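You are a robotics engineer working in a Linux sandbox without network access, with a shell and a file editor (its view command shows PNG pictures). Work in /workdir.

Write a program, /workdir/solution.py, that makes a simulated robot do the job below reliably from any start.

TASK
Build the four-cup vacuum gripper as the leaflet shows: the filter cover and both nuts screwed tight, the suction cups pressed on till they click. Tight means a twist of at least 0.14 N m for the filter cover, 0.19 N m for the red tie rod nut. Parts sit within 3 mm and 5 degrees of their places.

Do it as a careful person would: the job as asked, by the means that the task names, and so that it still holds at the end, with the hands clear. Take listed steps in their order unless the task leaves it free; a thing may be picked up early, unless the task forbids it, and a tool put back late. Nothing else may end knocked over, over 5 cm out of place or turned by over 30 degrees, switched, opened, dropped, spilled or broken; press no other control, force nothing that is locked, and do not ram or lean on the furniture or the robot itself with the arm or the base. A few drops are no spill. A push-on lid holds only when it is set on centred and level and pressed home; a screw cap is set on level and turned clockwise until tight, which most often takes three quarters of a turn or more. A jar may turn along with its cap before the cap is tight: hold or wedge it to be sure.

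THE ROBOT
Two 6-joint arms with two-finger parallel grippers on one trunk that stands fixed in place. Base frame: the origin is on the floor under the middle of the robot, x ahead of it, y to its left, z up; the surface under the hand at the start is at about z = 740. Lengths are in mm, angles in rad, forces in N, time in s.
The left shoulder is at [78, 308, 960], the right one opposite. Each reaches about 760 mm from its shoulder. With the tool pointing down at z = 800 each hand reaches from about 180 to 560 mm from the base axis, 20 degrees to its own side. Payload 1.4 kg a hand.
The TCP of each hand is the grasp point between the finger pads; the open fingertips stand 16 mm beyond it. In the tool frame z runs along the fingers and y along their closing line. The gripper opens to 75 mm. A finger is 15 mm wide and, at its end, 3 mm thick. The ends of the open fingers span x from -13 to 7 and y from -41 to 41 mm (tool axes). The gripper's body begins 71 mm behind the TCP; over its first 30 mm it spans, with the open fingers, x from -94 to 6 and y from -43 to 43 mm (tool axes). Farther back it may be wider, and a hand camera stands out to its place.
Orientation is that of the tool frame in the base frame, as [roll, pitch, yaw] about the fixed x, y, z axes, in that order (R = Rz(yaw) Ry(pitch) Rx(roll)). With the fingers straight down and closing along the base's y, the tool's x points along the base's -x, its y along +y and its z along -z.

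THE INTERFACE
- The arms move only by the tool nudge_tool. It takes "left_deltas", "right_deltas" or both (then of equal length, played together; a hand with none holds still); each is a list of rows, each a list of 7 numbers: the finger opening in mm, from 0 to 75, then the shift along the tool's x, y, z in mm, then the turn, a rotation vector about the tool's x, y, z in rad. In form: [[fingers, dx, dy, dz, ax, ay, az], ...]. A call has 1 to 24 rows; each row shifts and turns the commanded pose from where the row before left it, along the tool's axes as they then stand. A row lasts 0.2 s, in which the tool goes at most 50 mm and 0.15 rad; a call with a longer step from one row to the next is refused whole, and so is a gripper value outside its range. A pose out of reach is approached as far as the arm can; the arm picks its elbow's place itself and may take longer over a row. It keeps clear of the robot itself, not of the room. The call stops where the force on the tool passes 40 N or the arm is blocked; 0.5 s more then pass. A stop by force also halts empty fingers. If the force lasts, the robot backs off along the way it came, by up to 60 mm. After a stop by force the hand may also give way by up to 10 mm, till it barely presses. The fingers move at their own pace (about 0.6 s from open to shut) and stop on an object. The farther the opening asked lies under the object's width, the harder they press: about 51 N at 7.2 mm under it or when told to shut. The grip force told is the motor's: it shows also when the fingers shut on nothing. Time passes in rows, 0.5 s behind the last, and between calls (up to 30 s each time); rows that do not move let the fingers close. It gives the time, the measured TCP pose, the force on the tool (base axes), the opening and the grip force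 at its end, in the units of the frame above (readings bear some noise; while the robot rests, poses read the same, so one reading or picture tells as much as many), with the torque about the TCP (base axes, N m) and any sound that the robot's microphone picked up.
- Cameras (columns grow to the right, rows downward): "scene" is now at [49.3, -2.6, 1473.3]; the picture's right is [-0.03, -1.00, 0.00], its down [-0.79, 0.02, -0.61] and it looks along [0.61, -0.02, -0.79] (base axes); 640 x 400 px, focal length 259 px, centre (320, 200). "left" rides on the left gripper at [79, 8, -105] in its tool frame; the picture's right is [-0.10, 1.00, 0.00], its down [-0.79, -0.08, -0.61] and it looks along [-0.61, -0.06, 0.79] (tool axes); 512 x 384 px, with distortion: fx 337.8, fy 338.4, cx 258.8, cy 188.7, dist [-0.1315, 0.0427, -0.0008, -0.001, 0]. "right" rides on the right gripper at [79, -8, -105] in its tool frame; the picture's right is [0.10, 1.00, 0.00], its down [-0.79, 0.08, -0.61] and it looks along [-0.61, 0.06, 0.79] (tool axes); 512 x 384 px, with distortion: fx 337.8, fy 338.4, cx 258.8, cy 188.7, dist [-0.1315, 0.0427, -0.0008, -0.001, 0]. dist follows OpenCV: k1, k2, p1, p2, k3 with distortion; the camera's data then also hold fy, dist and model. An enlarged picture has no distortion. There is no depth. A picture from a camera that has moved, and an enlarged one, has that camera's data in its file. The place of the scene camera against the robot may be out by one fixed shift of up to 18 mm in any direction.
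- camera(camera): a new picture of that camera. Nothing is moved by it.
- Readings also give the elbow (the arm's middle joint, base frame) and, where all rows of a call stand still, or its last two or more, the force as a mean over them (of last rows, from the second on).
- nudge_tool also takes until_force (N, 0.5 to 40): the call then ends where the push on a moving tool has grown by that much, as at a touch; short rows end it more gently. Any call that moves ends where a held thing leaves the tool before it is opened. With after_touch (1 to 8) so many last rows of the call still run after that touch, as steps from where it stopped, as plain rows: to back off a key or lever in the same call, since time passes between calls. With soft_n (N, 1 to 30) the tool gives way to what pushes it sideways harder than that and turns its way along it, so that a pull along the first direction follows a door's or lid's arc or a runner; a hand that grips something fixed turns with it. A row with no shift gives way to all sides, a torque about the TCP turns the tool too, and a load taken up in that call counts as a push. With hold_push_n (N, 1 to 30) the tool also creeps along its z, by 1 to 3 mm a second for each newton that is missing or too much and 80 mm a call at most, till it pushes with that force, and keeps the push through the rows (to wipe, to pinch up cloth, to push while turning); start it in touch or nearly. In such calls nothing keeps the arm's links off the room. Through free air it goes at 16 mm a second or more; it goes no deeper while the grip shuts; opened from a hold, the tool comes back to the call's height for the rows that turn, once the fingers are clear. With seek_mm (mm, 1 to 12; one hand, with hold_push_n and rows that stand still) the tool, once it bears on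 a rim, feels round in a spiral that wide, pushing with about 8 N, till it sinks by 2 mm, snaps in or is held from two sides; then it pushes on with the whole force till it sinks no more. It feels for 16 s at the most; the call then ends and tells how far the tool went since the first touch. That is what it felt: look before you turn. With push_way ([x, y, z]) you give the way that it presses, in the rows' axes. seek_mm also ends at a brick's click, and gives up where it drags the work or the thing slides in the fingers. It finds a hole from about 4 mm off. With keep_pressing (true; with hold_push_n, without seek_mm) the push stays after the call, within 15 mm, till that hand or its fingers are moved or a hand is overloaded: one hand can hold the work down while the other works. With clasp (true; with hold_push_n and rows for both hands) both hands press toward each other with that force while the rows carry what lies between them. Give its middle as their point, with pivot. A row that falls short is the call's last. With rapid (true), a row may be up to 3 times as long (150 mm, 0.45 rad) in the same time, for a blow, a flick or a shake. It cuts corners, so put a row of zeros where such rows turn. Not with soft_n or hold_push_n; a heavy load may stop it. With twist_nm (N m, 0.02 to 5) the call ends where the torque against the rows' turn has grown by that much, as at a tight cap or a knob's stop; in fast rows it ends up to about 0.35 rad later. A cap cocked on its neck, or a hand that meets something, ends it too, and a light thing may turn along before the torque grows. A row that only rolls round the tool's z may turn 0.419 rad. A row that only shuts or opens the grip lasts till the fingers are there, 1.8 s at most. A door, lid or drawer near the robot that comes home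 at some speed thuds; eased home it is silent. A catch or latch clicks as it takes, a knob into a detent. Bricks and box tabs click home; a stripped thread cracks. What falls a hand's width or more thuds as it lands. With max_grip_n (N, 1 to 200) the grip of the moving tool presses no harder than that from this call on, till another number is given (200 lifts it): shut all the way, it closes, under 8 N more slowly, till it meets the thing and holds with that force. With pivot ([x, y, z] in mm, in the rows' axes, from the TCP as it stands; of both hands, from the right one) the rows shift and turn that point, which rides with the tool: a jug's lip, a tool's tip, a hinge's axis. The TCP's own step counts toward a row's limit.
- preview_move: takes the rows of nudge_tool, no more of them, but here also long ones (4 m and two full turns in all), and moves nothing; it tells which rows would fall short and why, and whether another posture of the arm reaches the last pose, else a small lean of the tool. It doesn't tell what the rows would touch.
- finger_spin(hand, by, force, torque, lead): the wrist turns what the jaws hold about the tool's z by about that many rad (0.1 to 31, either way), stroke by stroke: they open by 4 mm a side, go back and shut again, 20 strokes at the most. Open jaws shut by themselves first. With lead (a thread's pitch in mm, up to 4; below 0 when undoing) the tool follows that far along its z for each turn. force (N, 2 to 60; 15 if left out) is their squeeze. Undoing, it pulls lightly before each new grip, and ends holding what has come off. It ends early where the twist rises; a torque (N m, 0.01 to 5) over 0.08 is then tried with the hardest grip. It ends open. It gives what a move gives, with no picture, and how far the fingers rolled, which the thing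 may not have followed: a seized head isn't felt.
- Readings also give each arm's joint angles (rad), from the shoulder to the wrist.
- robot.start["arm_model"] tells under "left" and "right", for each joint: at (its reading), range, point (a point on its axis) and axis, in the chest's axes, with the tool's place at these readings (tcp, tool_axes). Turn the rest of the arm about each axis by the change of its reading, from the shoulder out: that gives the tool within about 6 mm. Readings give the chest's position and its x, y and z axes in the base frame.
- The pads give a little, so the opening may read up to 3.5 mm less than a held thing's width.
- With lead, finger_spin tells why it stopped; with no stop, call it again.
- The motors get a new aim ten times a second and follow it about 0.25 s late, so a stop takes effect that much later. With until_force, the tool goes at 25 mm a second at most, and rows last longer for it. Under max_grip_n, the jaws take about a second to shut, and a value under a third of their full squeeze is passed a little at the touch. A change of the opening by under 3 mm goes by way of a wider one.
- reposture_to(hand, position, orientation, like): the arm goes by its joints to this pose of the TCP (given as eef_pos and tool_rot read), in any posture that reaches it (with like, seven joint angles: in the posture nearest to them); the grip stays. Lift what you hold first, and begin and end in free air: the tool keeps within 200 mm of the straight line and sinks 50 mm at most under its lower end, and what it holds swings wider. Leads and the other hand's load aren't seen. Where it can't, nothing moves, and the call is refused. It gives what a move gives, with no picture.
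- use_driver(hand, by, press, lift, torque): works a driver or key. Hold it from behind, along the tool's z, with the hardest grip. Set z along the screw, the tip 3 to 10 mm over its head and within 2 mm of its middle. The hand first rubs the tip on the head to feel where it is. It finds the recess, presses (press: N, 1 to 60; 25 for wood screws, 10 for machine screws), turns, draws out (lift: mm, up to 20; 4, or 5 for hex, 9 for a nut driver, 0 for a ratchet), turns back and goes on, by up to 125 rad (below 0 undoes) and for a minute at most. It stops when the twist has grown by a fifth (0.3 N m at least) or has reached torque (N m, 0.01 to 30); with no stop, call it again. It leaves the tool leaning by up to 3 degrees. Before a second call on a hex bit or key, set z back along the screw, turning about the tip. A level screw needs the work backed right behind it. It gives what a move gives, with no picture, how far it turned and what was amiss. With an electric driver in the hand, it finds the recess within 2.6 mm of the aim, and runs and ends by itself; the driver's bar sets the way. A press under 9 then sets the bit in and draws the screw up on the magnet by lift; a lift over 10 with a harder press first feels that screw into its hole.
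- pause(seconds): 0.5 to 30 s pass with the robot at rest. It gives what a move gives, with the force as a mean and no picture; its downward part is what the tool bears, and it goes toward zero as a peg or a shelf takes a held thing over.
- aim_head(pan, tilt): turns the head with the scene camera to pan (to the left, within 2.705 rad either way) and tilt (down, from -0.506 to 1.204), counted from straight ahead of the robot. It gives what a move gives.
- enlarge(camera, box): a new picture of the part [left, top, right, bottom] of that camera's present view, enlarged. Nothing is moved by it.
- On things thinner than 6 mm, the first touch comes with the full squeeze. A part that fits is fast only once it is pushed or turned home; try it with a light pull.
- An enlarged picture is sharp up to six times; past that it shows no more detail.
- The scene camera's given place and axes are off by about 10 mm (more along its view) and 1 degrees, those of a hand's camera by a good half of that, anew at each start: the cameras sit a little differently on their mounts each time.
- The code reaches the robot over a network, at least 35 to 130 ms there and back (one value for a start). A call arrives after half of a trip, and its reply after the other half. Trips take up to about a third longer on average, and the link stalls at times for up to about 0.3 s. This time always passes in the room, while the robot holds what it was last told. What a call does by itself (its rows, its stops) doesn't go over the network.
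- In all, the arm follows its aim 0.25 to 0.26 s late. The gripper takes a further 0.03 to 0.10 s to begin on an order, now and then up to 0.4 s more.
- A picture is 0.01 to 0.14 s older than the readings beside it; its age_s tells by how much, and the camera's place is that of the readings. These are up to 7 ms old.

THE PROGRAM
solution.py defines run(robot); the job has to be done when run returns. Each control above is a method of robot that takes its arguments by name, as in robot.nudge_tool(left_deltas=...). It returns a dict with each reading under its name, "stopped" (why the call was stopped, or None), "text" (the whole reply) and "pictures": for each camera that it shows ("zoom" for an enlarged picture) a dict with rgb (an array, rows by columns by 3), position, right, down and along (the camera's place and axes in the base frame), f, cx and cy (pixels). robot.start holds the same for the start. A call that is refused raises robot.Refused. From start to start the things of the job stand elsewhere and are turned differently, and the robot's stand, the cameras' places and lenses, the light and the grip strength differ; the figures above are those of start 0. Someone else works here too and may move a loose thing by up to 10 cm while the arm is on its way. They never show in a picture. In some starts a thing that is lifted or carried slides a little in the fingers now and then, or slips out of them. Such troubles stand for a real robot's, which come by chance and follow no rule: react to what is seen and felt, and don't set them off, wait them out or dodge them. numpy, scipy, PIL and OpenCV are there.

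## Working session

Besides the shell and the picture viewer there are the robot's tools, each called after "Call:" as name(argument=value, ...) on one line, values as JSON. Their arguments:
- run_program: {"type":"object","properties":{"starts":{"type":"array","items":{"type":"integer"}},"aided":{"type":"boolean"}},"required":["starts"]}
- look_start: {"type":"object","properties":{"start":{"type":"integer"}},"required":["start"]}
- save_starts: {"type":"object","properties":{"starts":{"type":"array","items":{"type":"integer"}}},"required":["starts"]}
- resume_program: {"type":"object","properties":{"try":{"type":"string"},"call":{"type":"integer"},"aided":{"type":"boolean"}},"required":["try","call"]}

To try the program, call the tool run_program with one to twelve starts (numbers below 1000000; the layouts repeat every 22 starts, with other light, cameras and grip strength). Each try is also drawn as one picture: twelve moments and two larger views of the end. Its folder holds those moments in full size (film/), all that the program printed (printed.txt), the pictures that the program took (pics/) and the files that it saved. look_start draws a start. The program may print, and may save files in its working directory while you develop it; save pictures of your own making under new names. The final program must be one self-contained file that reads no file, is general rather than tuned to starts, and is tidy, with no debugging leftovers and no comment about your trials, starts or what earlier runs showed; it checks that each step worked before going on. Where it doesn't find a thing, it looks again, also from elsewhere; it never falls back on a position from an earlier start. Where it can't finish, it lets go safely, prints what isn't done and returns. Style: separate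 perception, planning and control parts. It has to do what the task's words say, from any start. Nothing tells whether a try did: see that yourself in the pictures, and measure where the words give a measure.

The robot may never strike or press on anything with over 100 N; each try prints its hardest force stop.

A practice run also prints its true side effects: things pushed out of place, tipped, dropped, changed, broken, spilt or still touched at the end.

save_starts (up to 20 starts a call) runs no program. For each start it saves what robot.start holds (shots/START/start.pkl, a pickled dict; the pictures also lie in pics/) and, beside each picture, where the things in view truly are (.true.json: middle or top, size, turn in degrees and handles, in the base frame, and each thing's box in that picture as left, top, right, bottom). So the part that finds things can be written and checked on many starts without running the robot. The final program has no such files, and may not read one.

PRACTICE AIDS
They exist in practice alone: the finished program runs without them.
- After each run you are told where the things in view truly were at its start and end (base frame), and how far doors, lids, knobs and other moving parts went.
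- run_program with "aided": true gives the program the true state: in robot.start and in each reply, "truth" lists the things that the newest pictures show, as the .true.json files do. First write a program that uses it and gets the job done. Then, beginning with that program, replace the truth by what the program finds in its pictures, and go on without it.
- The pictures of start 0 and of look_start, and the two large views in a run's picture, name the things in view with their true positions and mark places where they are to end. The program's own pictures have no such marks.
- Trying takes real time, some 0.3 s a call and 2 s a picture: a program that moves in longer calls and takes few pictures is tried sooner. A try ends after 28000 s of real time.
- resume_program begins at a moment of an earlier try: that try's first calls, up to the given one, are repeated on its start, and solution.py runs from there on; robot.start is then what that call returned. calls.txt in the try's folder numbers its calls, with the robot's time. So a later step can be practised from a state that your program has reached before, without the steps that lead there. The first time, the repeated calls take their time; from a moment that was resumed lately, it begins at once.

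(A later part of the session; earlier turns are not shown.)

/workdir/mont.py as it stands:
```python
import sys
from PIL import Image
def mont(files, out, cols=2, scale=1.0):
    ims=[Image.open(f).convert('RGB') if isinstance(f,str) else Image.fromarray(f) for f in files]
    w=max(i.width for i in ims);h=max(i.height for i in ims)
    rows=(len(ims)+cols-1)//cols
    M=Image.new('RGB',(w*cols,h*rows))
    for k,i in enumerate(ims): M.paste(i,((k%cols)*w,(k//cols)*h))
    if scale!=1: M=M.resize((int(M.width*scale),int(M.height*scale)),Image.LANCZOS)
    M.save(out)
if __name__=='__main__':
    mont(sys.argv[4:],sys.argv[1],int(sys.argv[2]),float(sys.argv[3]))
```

```bash
cd /workdir; cat src/a_base.py src/b_solids.py
```

```text
"""Builds the four-cup vacuum gripper of the leaflet with two arms and three cameras."""
import itertools
import math

import cv2
import numpy as np
from scipy.optimize import least_squares
from scipy.spatial import ConvexHull
from scipy.spatial.transform import Rotation

# ======================================================================================
# Geometry helpers
# ======================================================================================

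UP = np.array([0.0, 0.0, 1.0])
RAD = math.pi / 180


def vec(*values):
    return np.array(values, float)


def unit(v):
    return np.asarray(v, float) / max(np.linalg.norm(v), 1e-12)


def norm(v):
    return float(np.linalg.norm(v))


def wrap(angle):
    return (angle + math.pi) % (2 * math.pi) - math.pi


def rot(rotvec):
    return cv2.Rodrigues(np.asarray(rotvec, float).reshape(3, 1))[0]


def rotvec(matrix):
    return Rotation.from_matrix(matrix).as_rotvec()


def rot_z(angle):
    c, s = math.cos(angle), math.sin(angle)
    return np.array([[c, -s, 0], [s, c, 0], [0, 0, 1.0]])


def rot_y(angle):
    c, s = math.cos(angle), math.sin(angle)
    return np.array([[c, 0, s], [0, 1.0, 0], [-s, 0, c]])


def rot_x(angle):
    c, s = math.cos(angle), math.sin(angle)
    return np.array([[1.0, 0, 0], [0, c, -s], [0, s, c]])


def angle_between(a, b):
    return math.atan2(norm(np.cross(a, b)), float(np.dot(a, b)))


def turn_onto(a, b):
    """The smallest rotation that takes direction a to direction b."""
    axis = np.cross(a, b)
    if norm(axis) < 1e-9:
        axis = np.cross(a, vec(1, 0.01, 0.02))
    return rot(unit(axis) * angle_between(a, b))


def heading(angle):
    return vec(math.cos(angle), math.sin(angle), 0)


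def azimuth(v):
    return math.atan2(v[1], v[0])


class Pose:
    """A rigid transform: rotation matrix R and position p."""

    def __init__(self, R=None, p=None):
        self.R = np.eye(3) if R is None else np.array(R, float)
        self.p = np.zeros(3) if p is None else np.array(p, float)

    def __mul__(self, other):
        return Pose(self.R @ other.R, self.R @ other.p + self.p)

    def __call__(self, points):
        return np.asarray(points, float) @ self.R.T + self.p

    @property
    def axis(self):
        return self.R[:, 2]

    @property
    def yaw(self):
        return azimuth(self.R[:, 0])

    def inv(self):
        return Pose(self.R.T, -self.R.T @ self.p)

    def shifted(self, shift):
        return Pose(self.R, self.p + shift)

    def nudged(self, twist):
        """Shifted by twist[:3] and turned about its own origin by twist[3:], in the outer axes."""
        return Pose(rot(twist[3:]) @ self.R, self.p + twist[:3])

    def turned_about(self, R, point):
        return Pose(R @ self.R, R @ (self.p - point) + point)

    def twist_to(self, other):
        return np.r_[other.p - self.p, rotvec(other.R @ self.R.T)]


def tool_axes(direction, lean):
    """Tool orientation with a level closing line: the fingers point down, leaning by `lean`
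    toward the azimuth `direction`, and the camera sits on the side opposite to `direction`."""
    return rot_z(direction) @ rot_y(-lean) @ np.diag([-1.0, 1.0, -1.0])


# ======================================================================================
# Arm kinematics
# ======================================================================================

SIDE = {'left': 1.0, 'right': -1.0}
SHOULDER_X, SHOULDER_Y, SHOULDER_Z, SHOULDER_OUT = 60.0, 300.0, 960.0, 20.0
UPPER_ARM, FOREARM, WRIST_DROP = 264.0, (245.0, 60.0), 74.0
TOOL_OFFSET, TOOL_LENGTH = 44.0, 166.3
JOINT_LOW = vec(-2.583, -1.535, 0.035, -1.535, 0.035, -2.059)
JOINT_HIGH = vec(3.019, 2.059, 3.054, 1.535, 3.106, 2.059)


def shoulder(hand):
    return vec(SHOULDER_X, SIDE[hand] * SHOULDER_Y, SHOULDER_Z)


def arm_frames(hand, q):
    """The frames behind the six joints, and the tool pose last."""
    s = SIDE[hand]
    steps = [Pose(rot_z(-s * q[0]), shoulder(hand)),
             Pose(rot_y(q[1]), (SHOULDER_OUT, 0, 0)),
             Pose(rot_y(q[2] - math.pi / 2), (0, 0, UPPER_ARM)),
             Pose(rot_y(q[3] - math.pi / 2), (FOREARM[0], 0, FOREARM[1])),
             Pose(rot_x(s * (q[4] - math.pi / 2)), (0, 0, -WRIST_DROP)),
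             Pose(rot_z(s * q[5])),
             Pose(np.diag([-1.0, 1.0, -1.0]), (-TOOL_OFFSET, 0, -TOOL_LENGTH))]
    return list(itertools.accumulate(steps, lambda a, b: a * b))


def tool_pose(hand, q):
    return arm_frames(hand, q)[-1]


def joints_for(hand, pose, margin=0.03):
    """Elbow-up joint angles for a tool pose, or None where it is out of reach."""
    s = SIDE[hand]
    wrist = pose((-TOOL_OFFSET, 0, -TOOL_LENGTH)) - shoulder(hand)
    swing = azimuth(wrist)
    R = rot_z(-swing) @ pose.R @ np.diag([-1.0, 1.0, -1.0])
    pitch = math.atan2(R[0, 2], R[2, 2])
    side_tilt = -math.asin(np.clip(R[1, 2], -1, 1))
    roll = math.atan2(R[1, 0], R[1, 1])
    x = math.hypot(wrist[0], wrist[1]) - SHOULDER_OUT + WRIST_DROP * math.sin(pitch)
    z = wrist[2] + WRIST_DROP * math.cos(pitch)
    span, forearm = math.hypot(x, z), math.hypot(*FOREARM)
    if not 120 < span < UPPER_ARM + forearm - 3:
        return None
    upper = math.atan2(x, z) - math.acos((UPPER_ARM ** 2 + span ** 2 - forearm ** 2) / (2 * UPPER_ARM * span))
    lower = math.atan2(FOREARM[1], FOREARM[0]) - math.atan2(z - UPPER_ARM * math.cos(upper),
                                                            x - UPPER_ARM * math.sin(upper))
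    q = vec(-s * swing, upper, lower - upper + math.pi / 2, wrap(pitch - lower + math.pi / 2),
            s * side_tilt + math.pi / 2, s * roll)
    if np.any(q < JOINT_LOW + margin) or np.any(q > JOINT_HIGH - margin):
        return None
    return q


# ======================================================================================
# Solid models: what the parts look like from a given eye point
# ======================================================================================

NOTHING, METAL, WHITE, BLACK, BRASS, RED, TEAL, BLUE, BOARD, HOLE, WIRE = range(11)


class Shape:
    """A rigid solid made of upright cones and convex blocks, with the edges a camera can see."""

    def __init__(self):
        self.cones, self.blocks, self.rings, self.lines, self.coils = [], [], [], [], []
        self._tables = None

    def lathe(self, profile, material, at=(0.0, 0.0), smooth=()):
        """A solid of revolution. The profile runs outward, up and inward again as (r, z) or
        (r, z, material of the stretch that ends there); corners listed in smooth show no ring."""
        for k, (a, b) in enumerate(zip(profile, profile[1:])):
            self.cones.append((*at, a[0], a[1], b[0], b[1], b[2] if len(b) > 2 else material))
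        for k, corner in enumerate(profile):
            if corner[0] > 0 and k not in smooth:
                self.rings.append((*at, corner[0], corner[1]))
        return self

    def block(self, corners, material):
        hull = ConvexHull(np.array(corners, float))
        self.blocks.append((np.unique(hull.equations.round(6), axis=0), material, hull.points[hull.vertices]))
        return self

    def prism(self, outline, z0, z1, material, sharp=True):
        self.block([(x, y, z) for x, y in outline for z in (z0, z1)], material)
        for a, b in zip(outline, outline[1:] + outline[:1]):
            self.lines += [((*a, z), (*b, z)) for z in (z0, z1)]
            if sharp:
                self.lines.append(((*a, z0), (*a, z1)))
        return self

    def box(self, length, width, z0, z1, material):
        x, y = length / 2, width / 2
        return self.prism([(-x, -y), (x, -y), (x, y), (-x, y)], z0, z1, material)

    def bore(self, x, radius, z, material=HOLE):
        """A hole in a flat top, seen as a dark disc."""
        return self.lathe([(radius, z + 0.02), (0, z + 0.02)], material, (x, 0.0))

    @property
    def tables(self):
        if self._tables is None:
            cones = np.array(self.cones, float).reshape(-1, 7)
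            points = [b[2] for b in self.blocks] + [np.array(l, float) for l in self.lines]
            for sx, sy in ((1, 0), (-1, 0), (0, 1), (0, -1)):
                for r, z in ((2, 3), (4, 5)):
                    points.append(np.c_[cones[:, 0] + sx * cones[:, r], cones[:, 1] + sy * cones[:, r], cones[:, z]])
            points = np.concatenate(points)
            middle = (points.min(0) + points.max(0)) / 2
            self._tables = cones, middle, np.linalg.norm(points - middle, axis=1).max() * 1.05 + 1, points
        return self._tables

    @property
    def middle(self):
        return self.tables[1]

    @property
    def radius(self):
        return self.tables[2]

    @property
    def extremes(self):
        return self.tables[3]

    def cast(self, eye, rays):
        """Distance along each unit ray to the solid (inf where it misses) and the material hit."""
        cones, middle, radius, _ = self.tables
        depth, material = np.full(len(rays), np.inf), np.zeros(len(rays), int)
        ahead = rays @ (middle - eye)
        near = np.flatnonzero((norm(middle - eye) ** 2 - ahead ** 2 < radius ** 2) & (ahead > -radius))
        if not len(near):
            return depth, material
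        d = rays[near]
        hits, kinds = [], []
        with np.errstate(all='ignore'):
            if len(cones):
                cx, cy, r0, z0, r1, z1, kind = cones.T
                ox, oy, dx, dy, dz = eye[0] - cx, eye[1] - cy, d[:, :1], d[:, 1:2], d[:, 2:]
                flat = np.abs(z1 - z0) < 1e-6
                slope = (r1 - r0) / np.where(flat, 1, z1 - z0)
                r_eye = r0 + slope * (eye[2] - z0)
                a = dx * dx + dy * dy - (slope * dz) ** 2
                b = ox * dx + oy * dy - r_eye * slope * dz
                root = np.sqrt(b * b - a * (ox * ox + oy * oy - r_eye ** 2))
                best = np.full(a.shape, np.inf)
                for t in ((-b - root) / a, (-b + root) / a):
                    z = eye[2] + t * dz
                    best = np.where((t > 0) & ((z - z0) * (z - z1) <= 0) & (t < best), t, best)
                t = (z0 - eye[2]) / dz
                r = np.hypot(ox + t * dx, oy + t * dy)
                hits.append(np.where(flat, np.where((t > 0) & ((r - r0) * (r - r1) <= 0), t, np.inf), best))
                kinds += list(kind.astype(int))
            for planes, kind, _ in self.blocks:
                rate = d @ planes[:, :3].T
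                t = -(planes[:, :3] @ eye + planes[:, 3]) / np.where(rate == 0, 1e-12, rate)
                enter, leave = np.where(rate < 0, t, -np.inf).max(1), np.where(rate >= 0, t, np.inf).min(1)
                hits.append(np.where((enter < leave) & (enter > 0), enter, np.inf)[:, None])
                kinds.append(kind)
        hits = np.concatenate(hits, axis=1)
        first = hits.argmin(1)
        depth[near] = hits[np.arange(len(near)), first]
        material[near] = np.where(np.isfinite(depth[near]), np.array(kinds)[first], NOTHING)
        return depth, material

    def edges(self, eye, spacing):
        """Points about `spacing` apart on all creases and outlines, and their tangents."""
        lines = list(self.lines)
        for cx, cy, r0, z0, r1, z1, kind in self.cones:
            if z1 - z0 < 1.5 or kind == WIRE:
                continue
            away = math.hypot(eye[0] - cx, eye[1] - cy)
            cosine = (r0 + (r1 - r0) / (z1 - z0) * (eye[2] - z0)) / max(away, 1e-6)
            if abs(cosine) < 1:
                for turn in (math.acos(cosine), -math.acos(cosine)):
                    c, s, _ = heading(math.atan2(eye[1] - cy, eye[0] - cx) + turn)
                    lines.append(((cx + r0 * c, cy + r0 * s, z0), (cx + r1 * c, cy + r1 * s, z1)))
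        points, tangents = [], []
        if lines:
            ends = np.array(lines, float)
            span = ends[:, 1] - ends[:, 0]
            length = np.linalg.norm(span, axis=1)
            which, share = spread(length / spacing, 1)
            points.append(ends[which, 0] + share[:, None] * span[which])
            tangents.append((span / length[:, None])[which])
        if self.rings:
            rings = np.array(self.rings, float)
            which, share = spread(2 * math.pi * rings[:, 2] / spacing, 10)
            (cx, cy, r, z), c, s = rings[which].T, np.cos(2 * math.pi * share), np.sin(2 * math.pi * share)
            points.append(np.c_[cx + r * c, cy + r * s, z])
            tangents.append(np.c_[-s, c, 0 * c])
        for radius, wire, turns, heights in self.coils:
            share = spread(vec(2 * math.pi * radius * turns[-1] / spacing), 40)[1] * turns[-1]
            c, s = np.cos(2 * math.pi * share), np.sin(2 * math.pi * share)
            line = np.c_[radius * c, radius * s, np.interp(share, turns, heights)]
            tangent = np.gradient(line, axis=0)
            tangent /= np.linalg.norm(tangent, axis=1)[:, None]
            side = np.cross(tangent, line - eye)
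            side *= wire / np.linalg.norm(side, axis=1)[:, None]
            points += [line + side, line - side]
            tangents += [tangent, tangent]
        return np.concatenate(points), np.concatenate(tangents)


def spread(amounts, least):
    """For each curve so many evenly spread samples: the curve's index and the share along it."""
    counts = np.maximum(np.round(amounts).astype(int), least)
    which = np.repeat(np.arange(len(counts)), counts)
    return which, (np.arange(len(which)) - np.repeat(np.cumsum(counts) - counts, counts) + 0.5) / counts[which]


def cast_all(bodies, eye, rays):
    """The first hit of each ray among (shape, pose) pairs: distance, material, index of the body."""
    depth, material, owner = np.full(len(rays), np.inf), np.zeros(len(rays), int), np.full(len(rays), -1)
    for k, (shape, pose) in enumerate(bodies):
        d, m = shape.cast(pose.R.T @ (eye - pose.p), rays @ pose.R)
        nearer = d < depth
        depth[nearer], material[nearer], owner[nearer] = d[nearer], m[nearer], k
    return depth, material, owner
```

```bash
cd /workdir; cat src/d_view.py models0.py dev.py py mk.sh
```

```text
# ======================================================================================
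# Perception: pictures, and fitting solid models to their edges
# ======================================================================================

class View:
    """An undistorted picture, the pose of its camera and whatever else hides things in it."""

    def __init__(self, picture, pose, balance=None, screens=()):
        self.rgb = np.asarray(picture['rgb']).astype(np.float32)
        if balance is not None:
            self.rgb *= np.asarray(balance, np.float32)
        self.f = float(picture['f'])
        self.centre = vec(picture['cx'] - 0.5, picture['cy'] - 0.5)
        self.size = vec(self.rgb.shape[1], self.rgb.shape[0])
        self.pose = pose
        self.screens = list(screens)
        self.smooth = cv2.GaussianBlur(self.rgb, (0, 0), 0.7)

    def project(self, points):
        local = (np.asarray(points, float) - self.pose.p) @ self.pose.R
        return local[..., :2] / np.maximum(local[..., 2:], 1.0) * self.f + self.centre

    def rays(self, pixels):
        flat = (np.asarray(pixels, float) - self.centre) / self.f
        rays = np.concatenate([flat, np.ones(flat.shape[:-1] + (1,))], axis=-1) @ self.pose.R.T
        return rays / np.linalg.norm(rays, axis=-1, keepdims=True)

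    def on_level(self, pixels, z):
        rays = self.rays(pixels)
        return self.pose.p + rays * ((z - self.pose.p[2]) / np.minimum(rays[..., 2:], -0.02))

    def scale(self, point):
        """Pixels per mm at a point."""
        return self.f / max(float((point - self.pose.p) @ self.pose.axis), 30.0)

    def holds(self, pixels, margin=0.0):
        return np.all((pixels >= margin) & (pixels <= self.size - 1 - margin), axis=-1)

    def sample(self, image, pixels):
        pixels = pixels.astype(np.float32)
        return cv2.remap(image, pixels[..., 0], pixels[..., 1], cv2.INTER_LINEAR, borderMode=cv2.BORDER_REPLICATE)

    def occluders(self):
        """The screens are fixed to the camera; here they are in the base frame."""
        return [(shape, self.pose * pose) for shape, pose in self.screens]


class Outline:
    """Samples of the edges of some bodies that are visible in a view."""

    def __init__(self, view, bodies, others=(), step=4.0):
        eye = view.pose.p
        points, tangents, owner, index = [], [], [], []
        for k, (shape, pose) in enumerate(bodies):
            spacing = 2.0 ** (round(2 * math.log2(step / view.scale(pose(shape.middle)))) / 2)
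            p, t = shape.edges(pose.R.T @ (eye - pose.p), spacing)
            points.append(pose(p))
            tangents.append(t @ pose.R.T)
            owner.append(np.full(len(p), k))
            index.append(np.arange(len(p)))
        points, tangents, owner, index = (np.concatenate(a) for a in (points, tangents, owner, index))
        pixels = view.project(points)
        along = view.project(points + 0.1 * tangents) - pixels
        length = np.linalg.norm(along, axis=1)
        depth = (points - eye) @ view.pose.axis
        keep = np.flatnonzero(view.holds(pixels, 3) & (depth > 30) & (length * depth > 0.025 * view.f))
        points, pixels, owner, index = points[keep], pixels[keep], owner[keep], index[keep]
        normals = along[keep][:, ::-1] * (1, -1) / length[keep, None]
        distance = np.linalg.norm(points - eye, axis=1)
        reach = np.clip(0.25 * view.f / distance, 0.6, 1.5)[:, None]
        everything = list(bodies) + list(others)
        sides = [cast_all(everything, eye, view.rays(pixels + s * reach * normals)) for s in (-1, 1)]
        slack = 0.8 + 2.5 * reach[:, 0] * distance / view.f
        seen = np.maximum(sides[0][0], sides[1][0]) > distance - slack
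        for s in (-1, 1):
            hidden = cast_all(view.occluders(), eye, view.rays(pixels + s * 2.5 * normals))[0]
            seen &= hidden > distance
        self.points, self.pixels, self.normals = points[seen], pixels[seen], normals[seen]
        self.owner, self.index = owner[seen], index[seen]
        self.sides = np.c_[sides[0][1], sides[1][1]][seen]

    def __len__(self):
        return len(self.points)


def edge_contrast(before, after):
    """How much two colours differ, with changes of hue counted more than changes of brightness."""
    change = (after - before) / ((after + before).mean(-1, keepdims=True) / 2 + 20)
    grey = change.mean(-1, keepdims=True)
    hue = after / (after.mean(-1, keepdims=True) + 20) - before / (before.mean(-1, keepdims=True) + 20)
    hue -= hue.mean(-1, keepdims=True)
    return np.sqrt(grey[..., 0] ** 2 + 1.5 * (hue ** 2).sum(-1))


def find_edges(view, outline, reach):
    """For each sample the offset along its normal to the likeliest edge, and that edge's weight."""
    steps = np.arange(-math.ceil(reach) - 3, math.ceil(reach) + 3.1, 0.5)
    pixels = outline.pixels[:, None] + steps[None, :, None] * outline.normals[:, None]
    sideways = 1.3 * outline.normals[:, None, ::-1] * (1, -1)
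    colours = sum(view.sample(view.smooth, pixels + s * sideways) for s in (-1, 0, 1)) / 3
    slope = np.linalg.norm(colours[:, 4:] - colours[:, :-4], axis=2)[:, 1:-1]
    contrast = edge_contrast(colours[:, :-6], colours[:, 6:])
    steps = steps[3:-3]
    strength = contrast / (contrast + 0.12)
    peak = (slope[:, 1:-1] >= slope[:, :-2]) & (slope[:, 1:-1] > slope[:, 2:])
    score = peak * (strength * np.exp(-0.5 * (steps / (0.7 * reach)) ** 2))[:, 1:-1]
    best = score.argmax(1) + 1
    row = np.arange(len(best))
    a, b, c = slope[row, best - 1], slope[row, best], slope[row, best + 1]
    offset = steps[best] + 0.5 * np.clip(0.5 * (a - c) / np.minimum(a - 2 * b + c, -1e-6), -0.5, 0.5)
    weight = np.clip((strength[row, best] - 0.2) / 0.4, 0, 1) * (score.max(1) > 0)
    return offset, weight


def edge_jacobian(view, outline, pivot):
    """How the samples move along their normals as the bodies shift, and turn about the pivot."""
    local = (outline.points - view.pose.p) @ view.pose.R
    n = outline.normals
    gradient = np.c_[n, -(n * local[:, :2]).sum(1) / local[:, 2]] * (view.f / local[:, 2:]) @ view.pose.R.T
    return np.c_[gradient, np.cross(outline.points - pivot, gradient)]


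class Fit:
    """The result of a fit: the motion that was found, how sure it is and how well the edges agree."""

    def __init__(self, motion, information, support, count):
        self.motion, self.information, self.support, self.count = motion, information, support, count


def fit_edges(views, bodies, others=(), reaches=(6, 4, 3, 2, 2), prior=None, pivot=None):
    """Moves the bodies as one till their edges lie on those of the views. prior is the information
    matrix of the motion (shift, and turn about the pivot) around no motion at all."""
    pivot = bodies[0][1](bodies[0][0].middle) if pivot is None else pivot
    prior = np.diag([1 / 30 ** 2] * 3 + [1 / 0.3 ** 2] * 3) if prior is None else prior
    start = now = Pose(None, pivot)
    information, support, count = np.zeros((6, 6)), 0.0, 0
    for reach in reaches:
        motion = now * start.inv()
        moved = [(shape, motion * pose) for shape, pose in bodies]
        parts = []
        for view in views:
            outline = Outline(view, moved, others)
            if len(outline):
                parts.append((edge_jacobian(view, outline, now.p), *find_edges(view, outline, reach)))
        if not parts:
            return Fit(motion, information, 0.0, 0)
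        J, offset, weight = (np.concatenate(a) for a in zip(*parts))
        so_far, step, count = start.twist_to(now), np.zeros(6), len(J)
        for width in (0.6 * reach, 0.4 * reach, 0.3 * reach):
            w = weight / (1 + ((offset - J @ step) / width) ** 2) ** 2 / (0.5 * reach) ** 2
            information = (J * w[:, None]).T @ J * min(1.0, 150 / count)
            step = np.linalg.solve(information + prior, J.T @ (w * offset) * min(1.0, 150 / count) - prior @ so_far)
        now = now.nudged(step)
        support = float(np.mean(weight * np.exp(-0.5 * (offset - J @ step) ** 2)))
    return Fit(now * start.inv(), information, support, count)
# parametric drafts for measuring the parts
from dev import *
def rounded(l,w,r,n=4):
    o=[]
    for k,(sx,sy) in enumerate(((1,1),(-1,1),(-1,-1),(1,-1))):
        for a in np.linspace(0,math.pi/2,n+1)+k*math.pi/2: o.append((sx*(l/2-r)+r*math.cos(a),sy*(w/2-r)+r*math.sin(a)))
    return o
P={}
P['flange']=dict(L=200,W=48,cr=10,t=12,dr=52,dt=11.5,bl=70,bw=38,bh=28,no=12,ni=9.3,nh=35,rx=80,rr=4,rh=112,bx=25,by=35,br=3.5)
def flange(L,W,cr,t,dr,dt,bl,bw,bh,no,ni,nh,rx,rr,rh,bx,by,br):
    s=Shape().prism(rounded(L,W,cr),0,t,METAL,False).lathe([(dr,0),(dr,dt),(0,dt)],METAL).box(bl,bw,t,bh,BLUE)
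    s.lathe([(no,bh),(no,nh),(ni,nh),(ni,bh+.1),(0,bh+.1,HOLE)],BRASS,smooth=(3,))
    for x in(-rx,rx): s.lathe([(rr,t),(rr,rh-1.2),(rr-1.2,rh),(0,rh)],METAL,(x,0),smooth=(1,))
    for x in(-bx,bx):
        for y in(-by,by): s.lathe([(br,dt),(br*.6,dt+2),(0,dt+2)],HOLE,(x,y),smooth=(1,))
    return s
P['carrier']=dict(L=270,W=32,t=12,br=11,bh=36,hr=4.5,rx=80,x1=40,x2=120,uo=6.5,ui=4.8,uh=18)
def carrier(L,W,t,br,bh,hr,rx,x1,x2,uo,ui,uh):
    s=Shape().box(L,W,0,t,BLACK)
    for x in(-rx,rx): s.lathe([(br,t),(br,bh),(hr,bh),(0,bh,HOLE)],BLACK,(x,0))
    for x in(-x2,-x1,x1,x2): s.lathe([(uo,t),(uo,uh),(ui,uh),(ui,t+.1),(0,t+.1,HOLE)],BRASS,(x,0),smooth=(3,))
    return s
P['keeper']=dict(L=270,W=28,t=8,rx=80,x1=40,x2=120,h1=6.5,h2=4.5)
def keeper(L,W,t,rx,x1,x2,h1,h2):
    s=Shape().box(L,W,0,t,METAL)
    for x in(-rx,rx): s.bore(x,h2,t)
    for x in(-x2,-x1,x1,x2): s.bore(x,h1,t)
    return s
P['plunger']=dict(sr=4,c0=32,c1=37,cr=10,hr=6,h1=52.5,nr=3.5,H=60.5,k1=1.2,k2=1.2,k3=1.2)
def plunger(sr,c0,c1,cr,hr,h1,nr,H,k1,k2,k3):
    return Shape().lathe([(0,0),(sr-k1,0,METAL),(sr,k1,METAL),(sr,c0,METAL),(cr,c0),(cr,c1),(hr,c1),(hr,h1-k2),(hr-k2,h1),(nr,h1),(nr,H-k3),(nr-k3,H),(0,H)],BRASS)
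P['cup']=dict(r0=8,z1=9,r2=13,z2=13.5,r3=8.5,z3=17.5,r4=16,z4=23,H=24)
def cup(r0,z1,r2,z2,r3,z3,r4,z4,H):
    return Shape().lathe([(0,0),(r0,0),(r0,z1),(r2,z2),(r3,z3),(r4,z4),(r4,H),(0,H-3)],TEAL,smooth=(4,))
P['nut']=dict(r0=9.5,z0=3,r1=8,z1=18,r2=12.6,H=31)
def nut(r0,z0,r1,z1,r2,H):
    return Shape().lathe([(0,0),(r0,0),(r0,z0),(r1,z0),(r1,z1),(r2,z1),(r2,H),(0,H)],RED)
P['cover']=dict(r0=15,z0=2,r1=15.6,z1=19,z2=20.5,r2=12.7,H=23.5)
def cover(r0,z0,r1,z1,z2,r2,H):
    return Shape().lathe([(0,0),(r0,0),(r0,z0),(r1,z0),(r1,z1),(r0,z1),(r0,z2),(r2,H),(0,H)],BRASS,smooth=(2,3,5,6))
P['filter']=dict(r0=7.5,r1=8.1,z0=2,z1=24,H=26,h=3.7)
def filter_(r0,r1,z0,z1,H,h):
    return Shape().lathe([(0,0),(r0,0),(r0,z0),(r1,z0),(r1,z1),(r0,z1),(r0,H),(h,H),(0,H,HOLE)],WHITE,smooth=(2,3,4,5))
P['spacer']=dict(r=10.8,H=44,h=4.5,k=1.2)
def spacer(r,H,h,k):
    return Shape().lathe([(0,0),(r,0),(r,H),(h+k,H),(h,H-k),(0,H-k,HOLE)],METAL)
F=dict(flange=flange,carrier=carrier,keeper=keeper,plunger=plunger,cup=cup,nut=nut,cover=cover,filter=filter_,spacer=spacer)
NAME={'gripper flange':'flange','carrier bar':'carrier','keeper bar':'keeper','cup plunger':'plunger','red tie rod nut':'nut','filter cover':'cover','filter element':'filter','spacer tube':'spacer','coil spring':'spring','suction cup':'cup'}
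def make(k,**d): return F[k](**{**P[k],**d})
def draw(view,bodies,others=(),z=2,g=.75,crop=None,reach=None):
    im=(255*np.clip(view.rgb/255.,0,1)**g).astype(np.uint8); im=cv2.resize(im,None,fx=z,fy=z,interpolation=cv2.INTER_CUBIC)
    o=Outline(view,bodies,others)
    for p in (o.pixels+.5)*z-.5: cv2.circle(im,(int(round(p[0])),int(round(p[1]))),1,(255,0,255),-1)
    if crop and len(o):
        c=((o.pixels.min(0)+o.pixels.max(0))/2*z).astype(int); h=int((o.pixels.max(0)-o.pixels.min(0)).max()*z/2)+20
        im=np.pad(im,((h,h),(h,h),(0,0)))[c[1]:c[1]+2*h,c[0]:c[0]+2*h]; im=cv2.resize(im,(crop,crop),interpolation=cv2.INTER_AREA)
    return im
def truthpose(t): return Pose(rot_z(t['yaw']*RAD),[t['centre'][0],t['centre'][1],t['foot_top_z'][0]])
def slide(view,bodies,others=(),R=40):
    """best picture shift of the outline"""
    o=Outline(view,bodies,others,5)
    if len(o)<10: return np.zeros(2),0
    sm=cv2.GaussianBlur(view.rgb,(0,0),1.2); maps=[]
    for a in np.arange(8)*math.pi/8:
        M=lambda s:cv2.warpAffine(sm,np.float32([[1,0,s*1.5*math.cos(a)],[0,1,s*1.5*math.sin(a)]]),sm.shape[1::-1],borderMode=cv2.BORDER_REPLICATE)
        c=edge_contrast(M(1),M(-1)); maps.append(c/(c+.15))
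    maps=np.array(maps); maps=maps-np.roll(maps,4,0)*.7
    maps=np.pad(maps,((0,0),(R,R),(R,R)))
    b=np.round(np.arctan2(o.normals[:,1],o.normals[:,0])/math.pi*8).astype(int)%8; S=0
    for k,(u,v) in zip(b,np.round(o.pixels).astype(int)): S=S+maps[k,v:v+2*R+1,u:u+2*R+1]
    j=np.unravel_index(S.argmax(),S.shape); return np.array(j[::-1])-R,S.max()/len(o)
def turn_view(view,shift,at=None):
    at=view.centre if at is None else at
    view.pose=Pose(turn_onto(view.rays(at+shift),view.rays(at))@view.pose.R,view.pose.p)
def truthbodies(th): return [(make(NAME[t['name']]),truthpose(t)) for t in th if NAME[t['name']] in F and t['tilt']==0]
def sceneviews(L,B):
    V=[View(p,campose(p)) for p in L if p['tag']=='survey']; C=V[0].pose
    best=max(V,key=lambda v:len(Outline(v,B))); s,q=slide(best,B,R=60); turn_view(best,s)
    for v in V: v.pose=best.pose
    for r in((10,8,6,4),(4,3,2,2)):
        f=fit_edges(V,B,reaches=r); N=f.motion.inv()*V[0].pose
        for v in V: v.pose=N
    print('scene',f.support,C.twist_to(N)*[1,1,1,57,57,57]); return V
def topview(V,x0,x1,y0,y1,z,k):
    X,Y=np.meshgrid(np.arange(x1,x0,-1/k),np.arange(y1,y0,-1/k),indexing='ij'); W=np.stack([X,Y,0*X+z],-1); im=np.zeros(W.shape)
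    for v in V:
        uv=v.project(W); m=v.holds(uv,3); im[m]=v.sample(v.rgb,uv)[m]
    return np.clip(im*1.4,0,255).astype(np.uint8)
P['boardB']=dict(L=280,W=240,t=8,y1=29,y2=87,xs=100,sr=9.5,sh=26,si=4.5,xp=35,pr=6,ph=13,xc=-30,cr=3,ch=14,xn=-92,yn=40,nr=3.3,nh=18)
def boardB(L,W,t,y1,y2,xs,sr,sh,si,xp,pr,ph,xc,cr,ch,xn,yn,nr,nh):
    s=Shape().box(L,W,0,t,BOARD)
    for y in(-y2,-y1,y1,y2):
        s.lathe([(sr,t),(sr,sh),(si,sh),(0,sh,HOLE)],WHITE,(xs,y)).lathe([(pr,t),(pr,ph),(0,ph)],WHITE,(xp,y)).lathe([(cr,t),(cr,ch),(0,ch)],WHITE,(xc,y))
    for y in(-yn,yn): s.lathe([(nr,t),(nr,nh),(0,nh)],WHITE,(xn,y))
    return s
P['boardA']=dict(L=280,W=240,t=8,y=-80,x1=100,x2=40,x3=-20,r=3.3,h=22,h3=18)
def boardA(L,W,t,y,x1,x2,x3,r,h,h3):
    s=Shape().box(L,W,0,t,BOARD)
    for x,hh in((x1,h),(x2,h),(x3,h3)): s.lathe([(r,t),(r,hh),(0,hh)],WHITE,(x,y))
    return s
F.update(boardA=boardA,boardB=boardB)
def nominal_cam(h):
    s=SIDE[h]; return Pose(Rotation.from_matrix(np.array([[-.097*s,.995,0],[-.787,-.077*s,-.612],[-.609,-.06*s,.791]]).T).as_matrix(),(79,8*s,-105))
def rough_hand(w,m=4):
    s=Shape()
    for k in(-1,1):
        sec=lambda z,x0,t:[(x,k*y,z) for x in(x0-m,6+m) for y in(w/2-m,w/2+t+m)]
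        s.block(sec(16+m,-4,3)+sec(-10,-28,7),BLACK).block(sec(-10,-28,7)+sec(-55,-70,25)+sec(-75,-85,25),BLACK)
    s.block([(x,y,z) for x in(-94,8) for y in(-65,65) for z in(-56,-100)],BLACK)
    return s
def find_board(V,kind,B):
    # coarse search round the expected place
    best=None
    if kind=='boardB': test=lambda c:(c[...,0]-c[...,1]>0.0*c[...,1])&(c[...,0]-c[...,2]>.10*c[...,0])&(c[...,2]>.5*c[...,0])
    else: test=lambda c:(c[...,1]-c[...,2]>.16*c[...,1])&(c[...,1]>c[...,0]*1.1)
    im=topview(V,200,800,-620,760,748,.5).astype(float); t=np.median(im[im.sum(2)>0],0); im=im/t*[160,175,155]
    m=cv2.morphologyEx(test(cv2.GaussianBlur(im,(0,0),1)).astype(np.uint8),cv2.MORPH_OPEN,np.ones((3,3))).astype(np.float32)
    for a in np.arange(-40,41,1.):
        K=np.zeros((201,201),np.float32); cv2.fillConvexPoly(K,np.round(cv2.boxPoints(((100,100),(120,140),-a))).astype(np.int32),1)
        S=cv2.filter2D(m,-1,K,borderType=cv2.BORDER_CONSTANT); j=np.unravel_index(S.argmax(),S.shape)
        if best is None or S.max()>best[0]: best=(S.max(),Pose(rot_z(a*RAD),(800-2*j[0],760-2*j[1],740)))
    T=best[1]; sh=make(kind)
    f=fit_edges(V,[(sh,T)],B,reaches=(8,6,4,3,2,2),prior=np.diag([1e-3,1e-3,1e4,1e8,1e8,10])); T=f.motion*T
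    print(kind,T.p,T.yaw/RAD,f.support); return sh,T
import sys,pickle,glob,os,time
import numpy as np
np.set_printoptions(precision=2,suppress=True,linewidth=200)
for _f in sorted(glob.glob('/workdir/src/*.py')):
    exec(compile(open(_f).read(),_f,'exec'),globals())
from mont import mont
def load(run): return pickle.load(open(f'/workdir/runs/{run}/log.pkl','rb'))
def readpose(r,h): return Pose(Rotation.from_euler('xyz', r[h+'_tool_rot']).as_matrix(), r[h+'_eef_pos'])
def readq(r,h): return np.delete(np.array(r[h+'_joint angles']),2)
def campose(p): return Pose(Rotation.from_matrix(np.c_[p['right'],p['down'],p['along']]).as_matrix(),p['position'])
#!/bin/bash
cd /workdir; PYTHONPATH=/workdir:$PYTHONPATH OMP_NUM_THREADS=1 OPENBLAS_NUM_THREADS=1 exec python3 "$@"
#!/bin/bash
cat "$@" > /workdir/solution.py
```

```bash
cd /workdir; cat exp/common.py exp/e3.py tmp/m3.py
```

```text
import pickle, time
np.set_printoptions(precision=2, suppress=True, linewidth=200)
class X:
    def __init__(s, robot):
        s.robot=robot; s.r=dict(robot.start); s.grip={'left':75,'right':75}; s.log=[]
    def pose(s,h): return Pose(Rotation.from_euler('xyz', s.r[h+'_tool_rot']).as_matrix(), s.r[h+'_eef_pos'])
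    def q(s,h): return np.delete(np.array(s.r[h+'_joint angles']),2)
    def call(s,name,**k):
        r=getattr(s.robot,name)(**k)
        if 'left_eef_pos' in r: s.r=r
        if r.get('stopped'): print('STOPPED',name,r['stopped'])
        return r
    def path(s,h,poses,**k):
        cur=s.pose(h); rows=[]
        for P in poses:
            d=cur.inv()*P; rows.append([s.grip[h],*d.p,*rotvec(d.R)]); cur=P
        rows=[[float(v) for v in r] for r in rows]
        for i in range(0,len(rows),24): r=s.call('nudge_tool',**{h+'_deltas':rows[i:i+24]},**k)
        return r
    def line(s,h,T,step=40,**k):
        c=s.pose(h); tw=c.twist_to(T); n=max(1,math.ceil(max(norm(tw[:3])/step,norm(tw[3:])/0.13)))
        return s.path(h,[c.nudged(tw*(i+1)/n) for i in range(n)],**k)
    def joint(s,h,q1):
        q0=s.q(h)
        for n in range(1,100):
            P=[tool_pose(h,q0+(q1-q0)*i/n) for i in range(n+1)]
            P[0]=s.pose(h)
            if all(norm(a.twist_to(b)[:3])<48 and norm(a.twist_to(b)[3:])<0.145 for a,b in zip(P,P[1:])): break
        return s.path(h,P[1:])
    def goto(s,h,T):
        q=joints_for(h,T)
        if q is None: print('unreachable',T.p); return None
        return s.joint(h,q)
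    def park(s,h):
        a=SIDE[h]*0.55
        s.goto(h,Pose(tool_axes(a,0.55),shoulder(h)+290*heading(a)+UP*100))
    def snap(s,cam,box=None,tag=None):
        r=s.robot.enlarge(camera=cam,box=[float(b) for b in box]) if box is not None else s.robot.camera(camera=cam)
        p=dict(r['pictures']['zoom' if box is not None else cam])
        p['cam']=cam; p['box']=box; p['tag']=tag; p['truth']=r.get('truth'); p['read']={k:v for k,v in s.r.items() if k not in('pictures','text','truth','arm_model')}
        p['jpg']=None
        s.log.append(p); return p
    def save(s):
        pickle.dump(s.log,open('log.pkl','wb'))

    def survey(x):
        x.park('left'); x.park('right')
        x.call('aim_head',pan=x.r['head pan, tilt'][0],tilt=1.0)
        p=x.snap('scene')
        C=Pose(np.c_[p['right'],p['down'],p['along']],p['position'])
        W=np.array([[a,b,750] for a in(200,800) for b in(-620,760)]); c=C.inv()(W); uv=c[:,:2]/c[:,2:]*p['f']+[p['cx'],p['cy']]
        lo=np.maximum(uv.min(0),0); hi=np.minimum(uv.max(0),[640,400])
        nx=math.ceil((hi[0]-lo[0]-20)/140); ny=math.ceil((hi[1]-lo[1]-15)/85)
        T={}
        for v in np.linspace(lo[1],hi[1]-100,ny):
            for u in np.linspace(lo[0],hi[0]-160,nx):
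                p=x.snap('scene',[round(u),round(v),round(u)+160,round(v)+100],'survey')
                for t in p['truth'] or []: T[(t['name'],tuple(t['centre']))]=t
        x.things=list(T.values())
        return x.things
    def via(x,h,T,z=930):
        c=x.pose(h)
        if c.p[2]<z-5:
            for dz in (z,z-20,z-40,z-60):
                U=Pose(c.R,[c.p[0],c.p[1],dz])
                if joints_for(h,U) is not None: x.line(h,U); break
        for dz in (z,z-20,z-40,z-60):
            U=Pose(T.R,[T.p[0],T.p[1],max(dz,T.p[2])])
            if joints_for(h,U) is not None: x.goto(h,U); break
        else: return False
        if joints_for(h,T) is None: return False
        x.line(h,T); return True
def proj(p,W):
    C=Pose(np.c_[p['right'],p['down'],p['along']],p['position']); c=C.inv()(W); return c[...,:2]/c[...,2:]*p['f']+[p['cx'],p['cy']]
HP=np.array([[0,45,16],[0,-45,16],[-94,60,-71],[-94,-60,-71],[110,30,-90],[110,-30,-90],[-110,0,-200],[-60,70,-240],[-60,-70,-240]])
def run(robot):
    x=X(robot); t0=time.time(); rng=np.random.default_rng(int(robot.start['left_eef_pos'][0]))
    x.survey()
    sc=x.log[0]; th=sc['truth']
    for t in th:
        if max(t['size'])>100:
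            cx,cy=proj(sc,np.array(t['centre'])); w=80 if 'flange' not in t['name'] else 64
            x.snap('scene',[cx-w,cy-w*.625,cx+w,cy+w*.625],'s '+t['name'])
    for h in ('right','left'):
        s=SIDE[h]
        for k,(a,lean,g) in enumerate([(-s*1.57,0,75),(-s*1.57,0,20),(0,0.4,75),(0,-0.2,20),(0,1.1,40)]):
            T=Pose(tool_axes(a,lean),[330+120*max(lean,0),s*130,960+100*max(lean,0)])
            if lean==0: T=Pose(rot_y(-0.7)@T.R,[450,s*60,1040])
            x.grip[h]=g
            if x.goto(h,T) is None: continue
            cx,cy=proj(sc,T((-20,0,-70))); w=120
            cx=np.clip(cx,w,640-w); cy=np.clip(cy,75,325)
            x.snap('scene',[cx-w,cy-w*.625,cx+w,cy+w*.625],'hand')
            x.snap(h,[0,0,512,384],'self')
        x.grip[h]=75
        n=0
        while n<36:
            a=rng.uniform(-0.5,1.1)*-s; r=rng.uniform(200,560); lean=rng.choice([0,0,rng.uniform(-0.6,0.8)]); roll=rng.choice([0,1,1])*rng.uniform(-1.9,1.9)
            T=Pose(tool_axes(a+roll,lean),shoulder(h)+r*heading(a)+UP*rng.uniform(-75,-10))
            q=joints_for(h,T,0.06)
            if q is None: continue
            look=T((79,0,-105)); d=T.R@vec(-.75,0,.66); d=T.R@vec(-.45,0,.89); look=look+d*(750-look[2])/d[2]
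            if not (300<look[0]<650 and -400<look[1]<480): continue
            q0=x.q(h); W=np.concatenate([tool_pose(h,q0+(q-q0)*u)(HP) for u in np.linspace(0,1,12)])
            if W[:,2].min()<868 or W[:,0].max()>660 or W[:,1].min()<-560 or (s*W[:,1]).min()<-200: continue
            x.joint(h,q); n+=1
            x.snap(h,[0,0,512,384],'cal')
        x.park(h)
    x.save(); print(time.time()-t0)
from models0 import *
run=sys.argv[1]
L=load(run); th=L[0]['truth']; B=truthbodies(th); names=[NAME[t['name']] for t in th if NAME[t['name']] in F and t['tilt']==0]
V=sceneviews(L,B)
for k in('boardA','boardB'): B.append(find_board(V,k,B)); names.append(k)
res=[]; last={}
for i,p in enumerate(L):
    if p['tag']!='cal': continue
    h=p['cam']; T=readpose(p['read'],h); N=nominal_cam(h); best=None
    for roll in (0,-.05,.05):
        v=View(p,T*N*Pose(rot_z(roll)),None,[(rough_hand(75),N.inv())])
        s,q=slide(v,B,R=45)
        if best is None or q>best[0]: best=(q,s,v)
    q,s,v=best; turn_view(v,s)
    f=fit_edges([v],B,reaches=(8,8,6,5,4,3,2,2),pivot=v.pose.p+250*v.pose.axis); v.pose=f.motion.inv()*v.pose
    E=T.inv()*v.pose*N.inv()
    print(i,h,readq(p['read'],h),'s %.2f n %d'%(f.support,f.count),E.p,rotvec(E.R)/RAD)
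    res.append((i,v.pose.R,v.pose.p,f.support,f.count))
pickle.dump((res,names,[(T.R,T.p) for _,T in B]),open(f'tmp/cal_{run}.pkl','wb'))
```

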